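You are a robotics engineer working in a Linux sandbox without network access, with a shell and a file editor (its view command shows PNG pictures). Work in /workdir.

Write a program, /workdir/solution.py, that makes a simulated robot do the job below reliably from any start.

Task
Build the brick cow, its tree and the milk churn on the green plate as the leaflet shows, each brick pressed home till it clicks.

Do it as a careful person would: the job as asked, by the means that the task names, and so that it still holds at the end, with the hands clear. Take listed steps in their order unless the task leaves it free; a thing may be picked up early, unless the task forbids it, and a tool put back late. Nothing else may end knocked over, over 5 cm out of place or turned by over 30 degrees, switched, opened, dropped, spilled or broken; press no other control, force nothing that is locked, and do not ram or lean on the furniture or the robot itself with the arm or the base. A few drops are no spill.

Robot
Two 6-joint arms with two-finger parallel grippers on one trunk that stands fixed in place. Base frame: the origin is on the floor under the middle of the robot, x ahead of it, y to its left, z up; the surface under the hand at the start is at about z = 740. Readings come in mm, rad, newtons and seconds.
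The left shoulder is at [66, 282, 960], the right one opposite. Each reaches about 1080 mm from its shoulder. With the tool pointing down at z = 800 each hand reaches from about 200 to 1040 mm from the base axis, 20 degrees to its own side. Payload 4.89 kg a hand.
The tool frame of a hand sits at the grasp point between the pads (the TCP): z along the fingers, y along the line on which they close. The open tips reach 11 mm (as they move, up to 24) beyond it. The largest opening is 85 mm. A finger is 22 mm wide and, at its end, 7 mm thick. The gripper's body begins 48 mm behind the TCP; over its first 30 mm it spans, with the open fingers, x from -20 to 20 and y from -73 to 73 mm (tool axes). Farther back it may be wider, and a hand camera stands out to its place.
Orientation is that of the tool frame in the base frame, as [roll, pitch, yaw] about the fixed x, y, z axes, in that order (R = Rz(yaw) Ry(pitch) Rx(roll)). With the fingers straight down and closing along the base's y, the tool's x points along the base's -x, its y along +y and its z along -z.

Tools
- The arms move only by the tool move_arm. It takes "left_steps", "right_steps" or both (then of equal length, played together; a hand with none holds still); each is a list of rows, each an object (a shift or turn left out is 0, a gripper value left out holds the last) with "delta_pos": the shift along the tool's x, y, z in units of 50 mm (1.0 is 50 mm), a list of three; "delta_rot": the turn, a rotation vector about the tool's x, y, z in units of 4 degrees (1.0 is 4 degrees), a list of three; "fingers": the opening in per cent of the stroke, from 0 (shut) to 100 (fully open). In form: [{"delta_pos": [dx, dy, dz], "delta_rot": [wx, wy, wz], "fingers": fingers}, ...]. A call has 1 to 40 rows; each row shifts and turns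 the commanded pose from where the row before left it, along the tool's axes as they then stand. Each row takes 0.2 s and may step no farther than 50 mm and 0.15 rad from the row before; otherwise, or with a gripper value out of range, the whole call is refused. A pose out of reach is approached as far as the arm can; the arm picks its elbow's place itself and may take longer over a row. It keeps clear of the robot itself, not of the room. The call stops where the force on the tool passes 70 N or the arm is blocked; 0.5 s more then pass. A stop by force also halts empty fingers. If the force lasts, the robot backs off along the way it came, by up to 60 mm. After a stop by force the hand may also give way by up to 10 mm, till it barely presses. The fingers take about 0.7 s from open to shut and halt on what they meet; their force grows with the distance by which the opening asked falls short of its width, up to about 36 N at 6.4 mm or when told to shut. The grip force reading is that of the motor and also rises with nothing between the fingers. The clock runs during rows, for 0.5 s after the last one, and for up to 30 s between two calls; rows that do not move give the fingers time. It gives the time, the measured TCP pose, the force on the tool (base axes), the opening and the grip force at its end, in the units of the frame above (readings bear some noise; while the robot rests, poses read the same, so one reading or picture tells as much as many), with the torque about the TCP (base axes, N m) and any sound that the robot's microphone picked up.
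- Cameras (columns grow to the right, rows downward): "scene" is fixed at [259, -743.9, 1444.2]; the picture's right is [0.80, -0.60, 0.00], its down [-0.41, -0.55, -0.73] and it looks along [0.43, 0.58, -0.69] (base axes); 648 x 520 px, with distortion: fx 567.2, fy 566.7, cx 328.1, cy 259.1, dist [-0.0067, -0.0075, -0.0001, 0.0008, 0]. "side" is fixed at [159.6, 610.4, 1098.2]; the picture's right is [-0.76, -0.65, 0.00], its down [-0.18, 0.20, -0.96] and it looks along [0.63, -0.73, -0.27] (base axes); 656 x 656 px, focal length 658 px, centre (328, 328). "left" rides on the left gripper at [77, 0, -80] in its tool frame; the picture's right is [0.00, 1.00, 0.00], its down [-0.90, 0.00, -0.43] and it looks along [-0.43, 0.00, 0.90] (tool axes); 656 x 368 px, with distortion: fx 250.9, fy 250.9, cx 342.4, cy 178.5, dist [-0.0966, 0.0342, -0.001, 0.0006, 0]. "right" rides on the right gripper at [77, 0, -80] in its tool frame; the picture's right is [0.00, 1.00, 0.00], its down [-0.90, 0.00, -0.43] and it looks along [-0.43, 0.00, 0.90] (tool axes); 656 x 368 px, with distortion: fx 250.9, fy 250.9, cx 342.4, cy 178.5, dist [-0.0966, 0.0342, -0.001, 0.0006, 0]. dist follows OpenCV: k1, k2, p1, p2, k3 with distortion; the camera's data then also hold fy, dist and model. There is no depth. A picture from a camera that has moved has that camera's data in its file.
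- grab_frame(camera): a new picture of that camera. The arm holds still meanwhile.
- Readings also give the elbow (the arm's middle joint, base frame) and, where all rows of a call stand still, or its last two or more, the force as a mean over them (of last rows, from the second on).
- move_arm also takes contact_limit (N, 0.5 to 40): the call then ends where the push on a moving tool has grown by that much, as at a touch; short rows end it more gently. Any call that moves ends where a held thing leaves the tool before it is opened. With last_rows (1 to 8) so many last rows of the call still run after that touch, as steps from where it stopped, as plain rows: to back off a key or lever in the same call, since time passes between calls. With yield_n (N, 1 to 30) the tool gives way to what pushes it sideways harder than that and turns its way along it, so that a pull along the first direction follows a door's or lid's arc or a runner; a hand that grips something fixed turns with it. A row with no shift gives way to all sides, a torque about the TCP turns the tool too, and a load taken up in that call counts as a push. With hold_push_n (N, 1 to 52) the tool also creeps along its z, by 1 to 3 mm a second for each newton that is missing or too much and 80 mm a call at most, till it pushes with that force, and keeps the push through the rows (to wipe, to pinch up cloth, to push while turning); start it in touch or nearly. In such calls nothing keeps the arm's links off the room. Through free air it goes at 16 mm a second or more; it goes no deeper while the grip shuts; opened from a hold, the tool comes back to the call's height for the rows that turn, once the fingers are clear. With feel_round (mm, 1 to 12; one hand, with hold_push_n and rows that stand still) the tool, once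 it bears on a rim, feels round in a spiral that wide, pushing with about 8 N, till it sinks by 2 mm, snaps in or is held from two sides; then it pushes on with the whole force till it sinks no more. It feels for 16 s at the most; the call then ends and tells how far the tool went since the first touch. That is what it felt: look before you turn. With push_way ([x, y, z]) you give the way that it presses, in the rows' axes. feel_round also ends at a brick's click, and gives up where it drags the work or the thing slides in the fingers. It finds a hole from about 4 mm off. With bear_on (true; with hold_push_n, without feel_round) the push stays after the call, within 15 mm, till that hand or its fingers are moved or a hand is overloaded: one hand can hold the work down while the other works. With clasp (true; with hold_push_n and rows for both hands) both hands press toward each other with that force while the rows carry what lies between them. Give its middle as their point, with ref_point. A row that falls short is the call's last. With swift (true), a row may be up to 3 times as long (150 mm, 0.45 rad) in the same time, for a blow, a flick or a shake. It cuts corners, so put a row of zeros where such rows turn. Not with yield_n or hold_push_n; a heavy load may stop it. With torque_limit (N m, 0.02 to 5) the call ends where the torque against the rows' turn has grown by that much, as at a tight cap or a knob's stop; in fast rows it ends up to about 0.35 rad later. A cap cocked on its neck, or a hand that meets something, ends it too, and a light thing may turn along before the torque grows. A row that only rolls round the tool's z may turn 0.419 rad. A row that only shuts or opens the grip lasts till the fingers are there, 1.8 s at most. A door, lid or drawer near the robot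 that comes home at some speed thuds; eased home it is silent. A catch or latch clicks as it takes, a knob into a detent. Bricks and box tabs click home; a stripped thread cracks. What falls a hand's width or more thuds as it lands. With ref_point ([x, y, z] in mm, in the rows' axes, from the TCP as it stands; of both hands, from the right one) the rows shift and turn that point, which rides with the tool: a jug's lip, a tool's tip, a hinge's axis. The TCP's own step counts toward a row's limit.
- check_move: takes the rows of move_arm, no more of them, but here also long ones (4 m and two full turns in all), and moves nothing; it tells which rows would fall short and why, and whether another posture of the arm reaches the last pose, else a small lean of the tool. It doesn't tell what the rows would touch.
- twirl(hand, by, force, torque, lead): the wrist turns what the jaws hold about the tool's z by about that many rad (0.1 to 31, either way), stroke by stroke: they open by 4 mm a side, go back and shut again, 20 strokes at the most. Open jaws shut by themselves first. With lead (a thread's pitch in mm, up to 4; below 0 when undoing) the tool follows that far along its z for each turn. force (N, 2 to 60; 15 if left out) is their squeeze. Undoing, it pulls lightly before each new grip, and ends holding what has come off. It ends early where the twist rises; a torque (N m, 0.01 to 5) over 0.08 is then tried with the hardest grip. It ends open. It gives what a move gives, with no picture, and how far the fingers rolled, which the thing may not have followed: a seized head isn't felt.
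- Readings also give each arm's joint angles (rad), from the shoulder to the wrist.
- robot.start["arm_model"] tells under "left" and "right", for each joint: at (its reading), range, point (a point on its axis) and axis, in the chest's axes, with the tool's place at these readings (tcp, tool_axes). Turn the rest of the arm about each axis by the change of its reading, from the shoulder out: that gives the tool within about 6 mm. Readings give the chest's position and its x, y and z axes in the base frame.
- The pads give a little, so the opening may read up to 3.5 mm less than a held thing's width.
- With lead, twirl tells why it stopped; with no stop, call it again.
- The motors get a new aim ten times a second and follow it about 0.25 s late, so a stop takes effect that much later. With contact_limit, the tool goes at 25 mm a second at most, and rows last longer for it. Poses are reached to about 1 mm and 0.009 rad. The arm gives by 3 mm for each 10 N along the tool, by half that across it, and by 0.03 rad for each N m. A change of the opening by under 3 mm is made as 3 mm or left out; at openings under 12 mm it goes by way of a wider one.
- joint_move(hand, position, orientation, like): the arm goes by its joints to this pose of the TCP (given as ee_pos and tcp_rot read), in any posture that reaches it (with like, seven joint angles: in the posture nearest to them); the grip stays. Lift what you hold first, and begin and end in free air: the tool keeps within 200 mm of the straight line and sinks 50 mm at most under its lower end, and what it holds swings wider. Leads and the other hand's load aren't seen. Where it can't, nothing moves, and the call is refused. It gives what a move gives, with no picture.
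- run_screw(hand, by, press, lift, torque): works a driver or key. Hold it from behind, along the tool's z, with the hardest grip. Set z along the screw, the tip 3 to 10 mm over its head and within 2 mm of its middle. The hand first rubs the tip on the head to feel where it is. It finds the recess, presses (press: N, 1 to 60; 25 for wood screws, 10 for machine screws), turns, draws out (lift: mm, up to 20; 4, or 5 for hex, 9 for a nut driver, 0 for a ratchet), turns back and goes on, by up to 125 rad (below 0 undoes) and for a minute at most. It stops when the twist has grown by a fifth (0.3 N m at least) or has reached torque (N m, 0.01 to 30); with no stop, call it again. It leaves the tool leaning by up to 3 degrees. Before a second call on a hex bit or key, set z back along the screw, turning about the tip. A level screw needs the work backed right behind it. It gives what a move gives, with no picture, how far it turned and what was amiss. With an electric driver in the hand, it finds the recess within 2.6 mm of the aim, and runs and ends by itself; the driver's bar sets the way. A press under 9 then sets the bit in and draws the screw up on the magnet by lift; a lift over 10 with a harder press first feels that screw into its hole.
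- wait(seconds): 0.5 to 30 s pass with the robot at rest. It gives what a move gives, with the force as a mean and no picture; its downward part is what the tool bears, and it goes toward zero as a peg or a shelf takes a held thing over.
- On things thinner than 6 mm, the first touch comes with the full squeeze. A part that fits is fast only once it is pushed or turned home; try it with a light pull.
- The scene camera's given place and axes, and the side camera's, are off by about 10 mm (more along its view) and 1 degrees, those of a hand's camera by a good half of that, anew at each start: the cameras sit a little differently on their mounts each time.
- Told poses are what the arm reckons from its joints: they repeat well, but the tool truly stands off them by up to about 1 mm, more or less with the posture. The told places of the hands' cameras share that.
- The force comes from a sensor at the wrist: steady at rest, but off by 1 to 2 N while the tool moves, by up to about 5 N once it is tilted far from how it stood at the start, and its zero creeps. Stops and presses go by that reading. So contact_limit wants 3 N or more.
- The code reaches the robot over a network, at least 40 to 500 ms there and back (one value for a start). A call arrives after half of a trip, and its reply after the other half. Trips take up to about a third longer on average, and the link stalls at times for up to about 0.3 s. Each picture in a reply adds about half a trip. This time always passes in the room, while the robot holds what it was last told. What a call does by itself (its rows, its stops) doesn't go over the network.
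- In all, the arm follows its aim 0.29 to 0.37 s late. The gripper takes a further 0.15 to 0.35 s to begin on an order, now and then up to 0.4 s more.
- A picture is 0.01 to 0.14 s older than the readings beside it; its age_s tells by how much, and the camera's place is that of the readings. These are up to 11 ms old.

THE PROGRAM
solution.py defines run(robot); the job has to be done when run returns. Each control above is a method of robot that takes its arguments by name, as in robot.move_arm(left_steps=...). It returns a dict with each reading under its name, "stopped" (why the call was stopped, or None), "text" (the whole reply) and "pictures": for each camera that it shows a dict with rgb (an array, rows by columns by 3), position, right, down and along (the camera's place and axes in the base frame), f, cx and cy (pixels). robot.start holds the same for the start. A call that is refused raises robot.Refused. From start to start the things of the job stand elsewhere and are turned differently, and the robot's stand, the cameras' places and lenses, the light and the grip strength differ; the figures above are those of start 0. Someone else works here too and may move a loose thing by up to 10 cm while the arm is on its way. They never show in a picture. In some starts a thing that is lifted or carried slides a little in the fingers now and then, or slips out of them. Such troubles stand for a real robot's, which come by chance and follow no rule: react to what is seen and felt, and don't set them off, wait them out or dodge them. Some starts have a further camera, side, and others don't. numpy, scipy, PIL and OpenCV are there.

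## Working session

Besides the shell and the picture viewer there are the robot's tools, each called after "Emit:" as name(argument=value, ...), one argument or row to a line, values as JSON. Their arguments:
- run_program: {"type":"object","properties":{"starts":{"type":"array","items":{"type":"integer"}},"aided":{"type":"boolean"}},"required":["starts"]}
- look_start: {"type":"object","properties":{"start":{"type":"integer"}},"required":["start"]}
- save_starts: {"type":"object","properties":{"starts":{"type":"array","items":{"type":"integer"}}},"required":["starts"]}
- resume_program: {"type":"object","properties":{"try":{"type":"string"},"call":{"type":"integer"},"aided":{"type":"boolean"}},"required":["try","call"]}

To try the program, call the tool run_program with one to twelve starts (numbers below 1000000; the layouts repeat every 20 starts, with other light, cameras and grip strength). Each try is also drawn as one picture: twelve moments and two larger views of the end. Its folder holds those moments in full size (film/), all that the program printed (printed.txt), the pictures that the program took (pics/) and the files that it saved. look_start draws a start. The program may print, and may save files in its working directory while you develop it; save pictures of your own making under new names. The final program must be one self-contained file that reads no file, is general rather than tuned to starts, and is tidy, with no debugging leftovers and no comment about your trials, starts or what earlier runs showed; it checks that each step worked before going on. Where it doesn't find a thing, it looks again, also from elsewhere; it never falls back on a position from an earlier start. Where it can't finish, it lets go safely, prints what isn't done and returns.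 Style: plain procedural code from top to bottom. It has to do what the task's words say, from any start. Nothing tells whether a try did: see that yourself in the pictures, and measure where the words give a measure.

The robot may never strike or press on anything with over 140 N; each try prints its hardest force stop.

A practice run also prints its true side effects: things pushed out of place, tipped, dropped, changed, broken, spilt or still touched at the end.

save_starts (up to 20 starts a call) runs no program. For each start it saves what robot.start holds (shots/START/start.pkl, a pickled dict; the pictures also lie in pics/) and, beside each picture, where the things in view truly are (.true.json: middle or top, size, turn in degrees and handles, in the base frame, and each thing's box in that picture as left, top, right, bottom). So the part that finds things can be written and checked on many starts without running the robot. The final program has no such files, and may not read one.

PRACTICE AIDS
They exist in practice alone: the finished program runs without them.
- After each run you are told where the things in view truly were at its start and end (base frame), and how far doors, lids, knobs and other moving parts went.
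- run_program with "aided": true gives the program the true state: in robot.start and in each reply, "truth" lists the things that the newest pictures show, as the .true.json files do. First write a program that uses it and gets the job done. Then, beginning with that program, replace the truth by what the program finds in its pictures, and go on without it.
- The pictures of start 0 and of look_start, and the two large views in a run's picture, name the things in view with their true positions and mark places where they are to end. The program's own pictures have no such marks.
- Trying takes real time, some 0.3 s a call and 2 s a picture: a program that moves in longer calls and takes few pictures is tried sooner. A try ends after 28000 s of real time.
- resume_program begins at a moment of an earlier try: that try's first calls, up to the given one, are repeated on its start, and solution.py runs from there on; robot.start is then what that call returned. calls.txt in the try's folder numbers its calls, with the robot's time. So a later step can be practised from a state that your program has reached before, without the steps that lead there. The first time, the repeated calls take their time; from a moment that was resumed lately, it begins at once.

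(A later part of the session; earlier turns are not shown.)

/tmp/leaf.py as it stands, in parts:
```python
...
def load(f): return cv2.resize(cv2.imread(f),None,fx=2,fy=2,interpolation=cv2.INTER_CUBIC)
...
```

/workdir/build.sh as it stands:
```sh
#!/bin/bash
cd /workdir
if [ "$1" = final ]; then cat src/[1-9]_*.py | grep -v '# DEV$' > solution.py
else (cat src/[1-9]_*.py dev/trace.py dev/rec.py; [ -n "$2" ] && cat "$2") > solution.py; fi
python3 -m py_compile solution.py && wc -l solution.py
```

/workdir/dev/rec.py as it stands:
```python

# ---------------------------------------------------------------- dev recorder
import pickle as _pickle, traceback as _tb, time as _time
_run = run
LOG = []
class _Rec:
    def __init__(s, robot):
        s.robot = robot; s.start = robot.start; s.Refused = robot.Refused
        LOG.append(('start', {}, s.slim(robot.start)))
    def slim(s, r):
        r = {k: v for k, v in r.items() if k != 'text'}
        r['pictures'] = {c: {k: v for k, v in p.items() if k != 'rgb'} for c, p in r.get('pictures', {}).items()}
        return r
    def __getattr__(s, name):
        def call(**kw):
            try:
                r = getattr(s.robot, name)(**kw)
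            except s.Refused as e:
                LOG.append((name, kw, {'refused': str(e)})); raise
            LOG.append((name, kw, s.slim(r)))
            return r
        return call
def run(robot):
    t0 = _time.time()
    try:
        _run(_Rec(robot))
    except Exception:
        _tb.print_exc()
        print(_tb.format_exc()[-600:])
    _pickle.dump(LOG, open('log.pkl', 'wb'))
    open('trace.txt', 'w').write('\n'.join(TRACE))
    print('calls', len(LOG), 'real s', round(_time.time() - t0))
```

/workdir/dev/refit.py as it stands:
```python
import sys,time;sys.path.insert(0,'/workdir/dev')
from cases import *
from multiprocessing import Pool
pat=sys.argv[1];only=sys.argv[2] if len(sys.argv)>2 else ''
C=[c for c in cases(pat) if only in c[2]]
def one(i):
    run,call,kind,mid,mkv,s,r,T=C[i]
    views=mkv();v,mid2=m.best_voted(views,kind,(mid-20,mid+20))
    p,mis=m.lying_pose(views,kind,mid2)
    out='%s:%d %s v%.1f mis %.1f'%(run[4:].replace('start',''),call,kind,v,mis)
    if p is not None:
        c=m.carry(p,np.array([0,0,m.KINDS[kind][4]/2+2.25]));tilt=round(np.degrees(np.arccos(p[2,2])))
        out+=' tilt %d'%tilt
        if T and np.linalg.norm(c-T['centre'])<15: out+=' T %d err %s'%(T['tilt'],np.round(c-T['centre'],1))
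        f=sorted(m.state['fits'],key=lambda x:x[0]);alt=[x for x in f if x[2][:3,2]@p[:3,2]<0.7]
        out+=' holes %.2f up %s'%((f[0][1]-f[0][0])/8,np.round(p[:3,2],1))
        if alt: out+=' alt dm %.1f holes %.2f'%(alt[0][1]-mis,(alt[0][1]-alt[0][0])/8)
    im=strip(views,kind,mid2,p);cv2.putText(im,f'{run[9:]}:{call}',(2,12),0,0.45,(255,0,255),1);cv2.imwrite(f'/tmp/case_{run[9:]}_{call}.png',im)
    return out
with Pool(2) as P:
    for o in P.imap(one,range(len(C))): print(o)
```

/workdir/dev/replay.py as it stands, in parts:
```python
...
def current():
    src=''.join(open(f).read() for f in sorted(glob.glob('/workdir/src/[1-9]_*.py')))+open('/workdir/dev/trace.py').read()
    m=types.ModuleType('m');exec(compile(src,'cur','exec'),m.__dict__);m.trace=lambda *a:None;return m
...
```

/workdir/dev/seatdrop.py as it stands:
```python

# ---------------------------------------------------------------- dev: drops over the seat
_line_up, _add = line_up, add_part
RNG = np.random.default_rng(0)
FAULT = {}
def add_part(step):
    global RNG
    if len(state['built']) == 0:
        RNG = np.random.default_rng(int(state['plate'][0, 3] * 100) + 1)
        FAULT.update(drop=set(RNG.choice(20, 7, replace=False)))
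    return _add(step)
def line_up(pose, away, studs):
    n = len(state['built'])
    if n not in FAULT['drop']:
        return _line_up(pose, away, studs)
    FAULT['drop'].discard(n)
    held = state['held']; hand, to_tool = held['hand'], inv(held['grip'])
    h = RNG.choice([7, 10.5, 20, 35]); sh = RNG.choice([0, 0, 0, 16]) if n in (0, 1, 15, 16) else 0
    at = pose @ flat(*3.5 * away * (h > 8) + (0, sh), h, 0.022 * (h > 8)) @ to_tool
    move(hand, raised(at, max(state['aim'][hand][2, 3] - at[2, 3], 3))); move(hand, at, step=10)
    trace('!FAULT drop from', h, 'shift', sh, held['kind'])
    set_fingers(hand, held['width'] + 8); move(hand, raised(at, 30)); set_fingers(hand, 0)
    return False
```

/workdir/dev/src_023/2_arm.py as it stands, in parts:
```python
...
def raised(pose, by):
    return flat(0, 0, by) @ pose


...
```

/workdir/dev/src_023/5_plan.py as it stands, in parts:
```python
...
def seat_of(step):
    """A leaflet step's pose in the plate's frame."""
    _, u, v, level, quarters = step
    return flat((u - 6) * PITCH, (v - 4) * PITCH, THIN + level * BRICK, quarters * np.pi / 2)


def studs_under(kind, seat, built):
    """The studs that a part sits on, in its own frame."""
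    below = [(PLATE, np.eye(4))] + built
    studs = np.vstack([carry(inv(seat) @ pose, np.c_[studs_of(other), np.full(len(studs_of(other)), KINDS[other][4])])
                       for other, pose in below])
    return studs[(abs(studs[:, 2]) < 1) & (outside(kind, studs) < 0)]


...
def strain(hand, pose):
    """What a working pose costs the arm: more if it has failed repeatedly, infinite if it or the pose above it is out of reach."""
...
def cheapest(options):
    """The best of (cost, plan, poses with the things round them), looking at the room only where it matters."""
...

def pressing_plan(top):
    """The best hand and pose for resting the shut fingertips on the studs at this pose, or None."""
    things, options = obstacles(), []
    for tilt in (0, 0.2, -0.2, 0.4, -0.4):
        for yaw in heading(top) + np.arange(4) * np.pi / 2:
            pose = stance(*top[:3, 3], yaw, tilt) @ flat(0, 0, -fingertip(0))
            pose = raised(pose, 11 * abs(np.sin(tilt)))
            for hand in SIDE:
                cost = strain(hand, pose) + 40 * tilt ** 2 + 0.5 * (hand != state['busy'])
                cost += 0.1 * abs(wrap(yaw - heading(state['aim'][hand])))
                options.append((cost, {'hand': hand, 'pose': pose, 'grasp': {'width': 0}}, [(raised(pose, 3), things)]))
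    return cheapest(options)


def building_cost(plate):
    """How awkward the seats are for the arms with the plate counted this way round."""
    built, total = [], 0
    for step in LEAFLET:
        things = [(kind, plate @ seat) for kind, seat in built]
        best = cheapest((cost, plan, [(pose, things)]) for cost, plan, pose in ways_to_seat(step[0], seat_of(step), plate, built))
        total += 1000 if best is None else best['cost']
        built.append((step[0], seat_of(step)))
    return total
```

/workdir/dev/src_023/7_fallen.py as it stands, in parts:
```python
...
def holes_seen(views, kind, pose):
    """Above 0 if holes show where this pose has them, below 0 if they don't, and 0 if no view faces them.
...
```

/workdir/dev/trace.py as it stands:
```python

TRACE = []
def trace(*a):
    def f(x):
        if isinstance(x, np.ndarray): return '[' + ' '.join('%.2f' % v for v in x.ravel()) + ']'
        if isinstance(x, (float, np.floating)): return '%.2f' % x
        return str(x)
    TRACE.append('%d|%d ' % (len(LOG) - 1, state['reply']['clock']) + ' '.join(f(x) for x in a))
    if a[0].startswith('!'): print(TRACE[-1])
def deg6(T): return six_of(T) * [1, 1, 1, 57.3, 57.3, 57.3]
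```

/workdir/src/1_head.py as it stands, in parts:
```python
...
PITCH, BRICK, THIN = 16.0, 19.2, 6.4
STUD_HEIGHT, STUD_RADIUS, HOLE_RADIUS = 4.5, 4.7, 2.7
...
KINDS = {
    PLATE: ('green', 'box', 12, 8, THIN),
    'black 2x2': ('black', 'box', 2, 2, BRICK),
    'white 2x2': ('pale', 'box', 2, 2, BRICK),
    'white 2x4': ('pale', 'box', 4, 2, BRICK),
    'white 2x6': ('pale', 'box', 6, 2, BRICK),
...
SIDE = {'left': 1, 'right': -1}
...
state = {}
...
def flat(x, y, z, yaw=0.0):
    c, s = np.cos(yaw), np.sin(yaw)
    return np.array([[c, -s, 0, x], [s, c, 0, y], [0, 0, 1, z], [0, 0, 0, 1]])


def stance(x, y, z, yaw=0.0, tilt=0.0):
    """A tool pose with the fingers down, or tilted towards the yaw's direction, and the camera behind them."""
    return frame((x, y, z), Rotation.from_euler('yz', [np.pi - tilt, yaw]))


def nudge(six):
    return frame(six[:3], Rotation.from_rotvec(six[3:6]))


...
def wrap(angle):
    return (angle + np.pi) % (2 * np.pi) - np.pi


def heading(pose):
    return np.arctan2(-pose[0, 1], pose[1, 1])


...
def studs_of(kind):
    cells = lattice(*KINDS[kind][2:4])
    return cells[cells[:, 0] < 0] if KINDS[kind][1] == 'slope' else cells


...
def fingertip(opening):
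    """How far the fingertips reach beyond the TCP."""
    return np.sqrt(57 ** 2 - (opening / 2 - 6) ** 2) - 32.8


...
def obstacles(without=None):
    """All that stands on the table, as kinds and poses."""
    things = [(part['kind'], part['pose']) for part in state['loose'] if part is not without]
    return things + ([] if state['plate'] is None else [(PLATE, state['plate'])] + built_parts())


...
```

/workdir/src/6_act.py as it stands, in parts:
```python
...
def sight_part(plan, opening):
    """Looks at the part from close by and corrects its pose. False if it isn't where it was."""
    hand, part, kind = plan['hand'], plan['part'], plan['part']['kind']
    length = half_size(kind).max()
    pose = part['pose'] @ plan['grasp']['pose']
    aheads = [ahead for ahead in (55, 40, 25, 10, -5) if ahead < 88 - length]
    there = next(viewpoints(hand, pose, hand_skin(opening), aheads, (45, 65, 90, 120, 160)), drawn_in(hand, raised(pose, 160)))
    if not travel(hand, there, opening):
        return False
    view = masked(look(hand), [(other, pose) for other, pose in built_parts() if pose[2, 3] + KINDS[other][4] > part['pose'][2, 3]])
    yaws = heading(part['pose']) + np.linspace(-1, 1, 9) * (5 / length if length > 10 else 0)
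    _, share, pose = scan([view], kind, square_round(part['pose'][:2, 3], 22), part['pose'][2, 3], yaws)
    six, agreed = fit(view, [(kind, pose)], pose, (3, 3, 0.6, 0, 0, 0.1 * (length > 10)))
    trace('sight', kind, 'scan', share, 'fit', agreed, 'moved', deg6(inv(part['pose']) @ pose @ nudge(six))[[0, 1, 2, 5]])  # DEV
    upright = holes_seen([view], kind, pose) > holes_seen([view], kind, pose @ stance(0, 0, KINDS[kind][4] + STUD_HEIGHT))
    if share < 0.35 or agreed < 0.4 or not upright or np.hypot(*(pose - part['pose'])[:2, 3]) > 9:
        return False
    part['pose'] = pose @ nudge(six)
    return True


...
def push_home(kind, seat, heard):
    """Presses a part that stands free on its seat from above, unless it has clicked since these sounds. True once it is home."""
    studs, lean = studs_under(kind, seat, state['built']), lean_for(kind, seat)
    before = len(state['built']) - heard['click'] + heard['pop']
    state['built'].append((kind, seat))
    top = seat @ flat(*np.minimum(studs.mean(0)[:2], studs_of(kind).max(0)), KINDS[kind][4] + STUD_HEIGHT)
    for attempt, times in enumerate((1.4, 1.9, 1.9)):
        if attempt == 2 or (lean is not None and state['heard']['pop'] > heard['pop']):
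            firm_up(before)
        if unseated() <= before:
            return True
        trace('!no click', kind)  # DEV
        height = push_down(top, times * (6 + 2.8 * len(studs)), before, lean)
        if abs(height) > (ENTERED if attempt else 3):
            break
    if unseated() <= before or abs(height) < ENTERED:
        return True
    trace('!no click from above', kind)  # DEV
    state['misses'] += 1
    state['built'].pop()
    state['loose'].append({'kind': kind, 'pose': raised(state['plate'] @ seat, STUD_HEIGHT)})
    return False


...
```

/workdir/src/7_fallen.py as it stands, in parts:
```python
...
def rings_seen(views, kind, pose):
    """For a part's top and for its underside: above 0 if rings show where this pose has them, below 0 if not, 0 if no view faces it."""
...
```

```bash
cd /workdir && python3 - <<'E'
p='src/6_act.py'; s=open(p).read()
s=s.replace('''    upright = holes_seen([view], kind, pose) > holes_seen([view], kind, pose @ stance(0, 0, KINDS[kind][4] + STUD_HEIGHT))
''','''    upside_down = pose @ stance(0, 0, KINDS[kind][4] + STUD_HEIGHT)
    upright = rings_seen([view], kind, pose)[0] > max(rings_seen([view], kind, upside_down)[1], 0)
''')
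s=s.replace('''    top = seat @ flat(*np.minimum(studs.mean(0)[:2], studs_of(kind).max(0)), KINDS[kind][4] + STUD_HEIGHT)
''','''    top = seat @ flat(*studs.mean(0)[:2], KINDS[kind][4] + STUD_HEIGHT)
    if KINDS[kind][1] == 'slope':
        top = top @ nudge([-PITCH / 2, 0, -0.4, 0, 0.1, 0])  # tipped, so that the push falls on the studs' front rims
''')
open(p,'w').write(s)
p='src/5_plan.py'; s=open(p).read()
a=s.index('def pressing_plan'); b=s.index('def building_cost')
s=s[:a]+'''def pressing_plan(top):
    """The best hand and pose for resting the shut fingertips on the studs at this pose, tilted ones by their edge; or None."""
    things, options = obstacles(), []
    for tilt, yaw, hand in product((0, 0.2, -0.2, 0.4, -0.4), np.arange(4) * np.pi / 2, SIDE):
        pose = top @ stance(0, 0, 0, yaw, tilt) @ flat(-11 * np.sign(tilt), 0, -fingertip(0))
        cost = strain(hand, pose) + 40 * tilt ** 2 + 0.5 * (hand != state['busy'])
        cost += 0.1 * abs(wrap(heading(pose) - heading(state['aim'][hand])))
        options.append((cost, {'hand': hand, 'pose': pose, 'grasp': {'width': 0}}, [(raised(pose, 4), things)]))
    return cheapest(options)


'''+s[b:]
open(p,'w').write(s)
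E
cat > /tmp/pp.py <<'E'
import sys,pickle,glob;sys.path.insert(0,'/workdir/dev')
from replay import *
m=current()
for f in sorted(glob.glob('/tmp/stocks_021*.pkl')):
    e=pickle.load(open(f,'rb'))[-1]; s=m.state; s.update(e['state']); s['loose']=[]; s['skins']={}; s['failed']=[]; s['aim']={h:m.stance(600,0,900) for h in m.SIDE}
    s['built']=[]; out=[]
    for st in m.LEAFLET:
        kind,seat=st[0],m.seat_of(st); studs=m.studs_under(kind,seat,s['built']); s['built'].append((kind,seat))
        top=seat@m.flat(*studs.mean(0)[:2],m.KINDS[kind][4]+4.5)
        if kind=='pink slope': top=top@m.nudge([-8,0,-0.4,0,0.1,0])
        p=m.pressing_plan(s['plate']@top)
        out.append('--' if p is None else '%d'%round(np.degrees(np.arccos(-p['pose'][2,2]))))
    print(f[-11:-4],np.round(s['plate'][:2,3]),' '.join(out))
E
python3 /tmp/pp.py
```

```text
start40 [ 663. -118.] 0 0 0 0 0 0 0 0 0 0 0 0 6 0 0 0 12 0 0 0
start41 [ 758. -237.] 0 0 0 0 0 0 0 0 0 0 0 0 6 0 0 0 12 0 0 0
start42 [ 739. -240.] 0 0 0 0 0 0 0 0 0 0 0 0 6 0 0 0 12 0 0 0
start43 [ 758. -157.] 0 0 0 0 0 0 0 0 0 0 0 0 6 0 0 0 12 0 0 0
start44 [ 557. -150.] 1 1 1 1 1 1 1 1 1 1 1 1 5 1 1 1 11 1 1 1
start45 [ 844. -119.] 0 0 0 0 0 0 0 0 0 0 0 0 6 0 0 0 12 0 0 0
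start46 [ 586. -153.] 0 0 0 0 0 0 0 0 0 0 0 0 6 0 0 0 11 0 0 0
start47 [ 667. -219.] 0 0 0 0 0 0 0 0 0 0 0 0 6 0 0 0 12 0 0 0
start48 [697. -89.] 0 0 0 0 0 0 0 0 0 0 0 0 6 0 0 0 12 0 0 0
start49 [597. -32.] 0 0 0 0 0 0 0 0 0 0 0 0 6 0 0 0 11 0 0 0
start50 [ 659. -252.] 0 0 0 0 0 0 0 0 0 0 0 0 6 0 0 0 11 0 0 0
start51 [585. -71.] 0 0 0 0 0 0 0 0 0 0 0 0 6 0 0 0 11 0 0 0
```

```bash
cd /workdir && timeout 560 python3 dev/refit.py '01[89]*' 2>&1 | awk '/ T /' | awk '{print}' | sed 's/ holes.*//' | cut -c1-110
```

```text
12:354 yellow round v5.2 mis 6.6 tilt 79 T 73 err [ 0.4 -0.8 -0.8]
12:388 yellow round v6.0 mis 4.9 tilt 90 T 90 err [ 1.3 -0.5 -0.1]
2:465 pink slope v8.8 mis 3.4 tilt 139 T 142 err [ 0.4 -0.7 -0.2]
2:521 brown 2x4 v9.8 mis 12.7 tilt 17 T 13 err [ 0.4 -0.7 -1.5]
2:567 brown 2x4 v10.1 mis 12.9 tilt 18 T 13 err [ 0.3 -0.8 -0.9]
2:631 brown 2x4 v8.4 mis 10.1 tilt 16 T 13 err [ 0.1 -0.8 -0.9]
2:695 brown 2x4 v8.3 mis 8.6 tilt 16 T 13 err [-0.4  0.2  0.3]
3:317 yellow round v6.3 mis 3.0 tilt 90 T 90 err [-0.8 -0.6 -0.5]
3:376 yellow round v5.3 mis 5.8 tilt 4 T 0 err [ 0.6  1.1 -0.8]
3:436 yellow round v5.8 mis 0.3 tilt 93 T 90 err [-0.8 -0.2  0.4]
3:506 pink slope v7.4 mis 6.4 tilt 2 T 0 err [-0.2  0.4  0.6]
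3:530 pink slope v7.4 mis 6.9 tilt 1 T 0 err [-0.4  0.3  1.1]
3:554 pink slope v7.4 mis 6.4 tilt 2 T 0 err [-0.2  0.5  0.4]
3:578 pink slope v7.4 mis 7.6 tilt 2 T 0 err [-0.4  0.4  0.6]
3:602 pink slope v7.4 mis 6.4 tilt 1 T 0 err [-0.3  0.4  0.2]
3:626 pink slope v7.5 mis 5.8 tilt 2 T 0 err [-0.5  0.5  0.9]
3:650 pink slope v7.5 mis 6.4 tilt 1 T 0 err [-0.5  0.4  0.5]
3:674 pink slope v7.4 mis 6.8 tilt 2 T 0 err [-0.3  0.5  0.6]
8:293 white 2x4 v9.3 mis 24.2 tilt 10 T 13 err [-0.9 -0.4  1.2]
8:662 yellow round v6.6 mis 1.8 tilt 89 T 90 err [-0.5 -1.2 -0.4]
8:697 yellow round v6.4 mis 3.3 tilt 90 T 90 err [-0.7 -1.1 -0.6]
8:806 yellow round v6.2 mis 6.0 tilt 91 T 90 err [-0.3 -0.1 -1.2]
1:202 white 2x2 v5.2 mis 12.4 tilt 176 T 176 err [ 1.   0.  -0.5]
1:236 white 2x2 v7.9 mis 11.0 tilt 92 T 90 err [ 1.7 -0.  -0.5]
1:316 pink slope v10.1 mis 4.4 tilt 137 T 140 err [ 1.9 -0.8 -0.6]
1:372 brown 2x2 v7.7 mis 13.7 tilt 176 T 180 err [ 1.1  0.7 -0.1]
1:407 white 2x6 v6.3 mis 21.0 tilt 2 T 0 err [ 1.3 -0.4 -0.9]
1:494 yellow round v3.8 mis 4.1 tilt 158 T 157 err [0.3 1.  1.2]
1:521 yellow round v4.8 mis 3.8 tilt 158 T 157 err [0.3 0.6 1. ]
1:597 yellow round v4.1 mis 3.4 tilt 157 T 157 err [0.7 0.3 0.2]
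11:508 white 2x4 plate v1.1 mis 11.4 tilt 6 T 0 err [-1.6 -2.1  1. ]
11:539 white 2x4 plate v4.2 mis 7.1 tilt 9 T 0 err [-1.6 -0.9  3.6]
11:573 white 2x4 plate v9.4 mis 6.3 tilt 175 T 180 err [1.1 0.  0.9]
11:607 white 2x4 plate v2.3 mis 16.4 tilt 86 T 90 err [ 0.6 -0.8  0.4]
11:744 brown 2x4 v8.2 mis 13.9 tilt 159 T 163 err [ 1.6 -0.4 -1.6]
11:780 brown 2x4 v8.3 mis 11.1 tilt 91 T 90 err [ 0.5  0.1 -1.8]
13:309 pink slope v8.9 mis 3.8 tilt 138 T 140 err [-0.  -0.1 -1. ]
13:343 pink slope v9.0 mis 4.2 tilt 137 T 140 err [ 0.6 -0.2 -1. ]
14:354 white 2x4 v5.9 mis 0.8 tilt 3 T 2 err [-0.   0.3 -0.8]
14:575 brown round v5.9 mis 50.5 tilt 78 T 97 err [-0.1 -5.4  7.7]
14:651 grey round v9.6 mis 93.9 tilt 108 T 98 err [-6.3 -4.1  9.9]
14:855 brown round v5.9 mis 48.5 tilt 78 T 97 err [-0.1 -6.7  6.5]
14:897 grey round v10.2 mis 89.2 tilt 102 T 98 err [-4.3 -2.7  9. ]
4:389 yellow round v4.3 mis 4.2 tilt 97 T 99 err [-0.4  0.6  0.8]
4:423 yellow round v6.4 mis 2.4 tilt 88 T 90 err [-0.5  0.2  0.5]
4:784 pink slope v8.0 mis 2.6 tilt 89 T 90 err [ 0.3  0.4 -1.3]
5:440 pink slope v9.8 mis 3.7 tilt 24 T 19 err [ 0.8 -0.6 -0. ]
5:550 yellow round v1.5 mis 1.1 tilt 4 T 0 err [-0.2 -0.8  0.6]
5:614 yellow round v2.5 mis 0.7 tilt 2 T 0 err [-0.1 -0.3  0.4]
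6:182 white 2x6 v6.0 mis 20.6 tilt 1 T 0 err [ 0.5  0.7 -1.6]
6:419 pink slope v6.6 mis 8.7 tilt 4 T 0 err [ 0.3  0.2 -0.3]
6:524 brown 2x4 v5.9 mis 9.6 tilt 87 T 90 err [ 0.7 -0.4 -1.8]
6:580 yellow round v5.0 mis 1.7 tilt 0 T 0 err [ 0.4 -0.1  1.2]
6:638 white 2x4 plate v6.9 mis 9.9 tilt 177 T 180 err [0.5 0.6 1.1]
6:665 white 2x4 plate v6.9 mis 2.2 tilt 179 T 180 err [0.6 0.7 1.4]
9:422 brown 2x4 v9.3 mis 15.6 tilt 89 T 90 err [ 1.5  1.  -2.2]
9:479 brown 2x4 v9.9 mis 14.1 tilt 91 T 90 err [ 1.7 -0.  -2.3]
9:735 yellow round v5.1 mis 3.8 tilt 3 T 0 err [ 0.   0.4 -0.7]
9:792 yellow round v5.6 mis 6.4 tilt 83 T 90 err [ 0.2  0.4 -0.6]
9:827 yellow round v6.4 mis 3.7 tilt 87 T 90 err [ 0.6 -0.2 -0.5]
```

```bash
cd /workdir && python3 - <<'E'
p='dev/seatdrop.py'; s=open(p).read()
s=s.replace("drop=set(RNG.choice(20, 7, replace=False))","drop=set(RNG.choice(20, 3, replace=False)) | {12, 16}")
s=s.replace("    at = pose @ flat(*3.5 * away * (h > 8) + (0, sh), h,","    if n in (12, 16): h, sh = 7, 0\n    else: h, sh = RNG.choice([35, 50, 70]), RNG.choice([-1, 1]) * RNG.uniform(8, 22)\n    at = pose @ flat(*3.5 * away * (h > 8) + (0, sh), h,")
open(p,'w').write(s)
E
./build.sh dev dev/seatdrop.py
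```

```text
1788 solution.py
```

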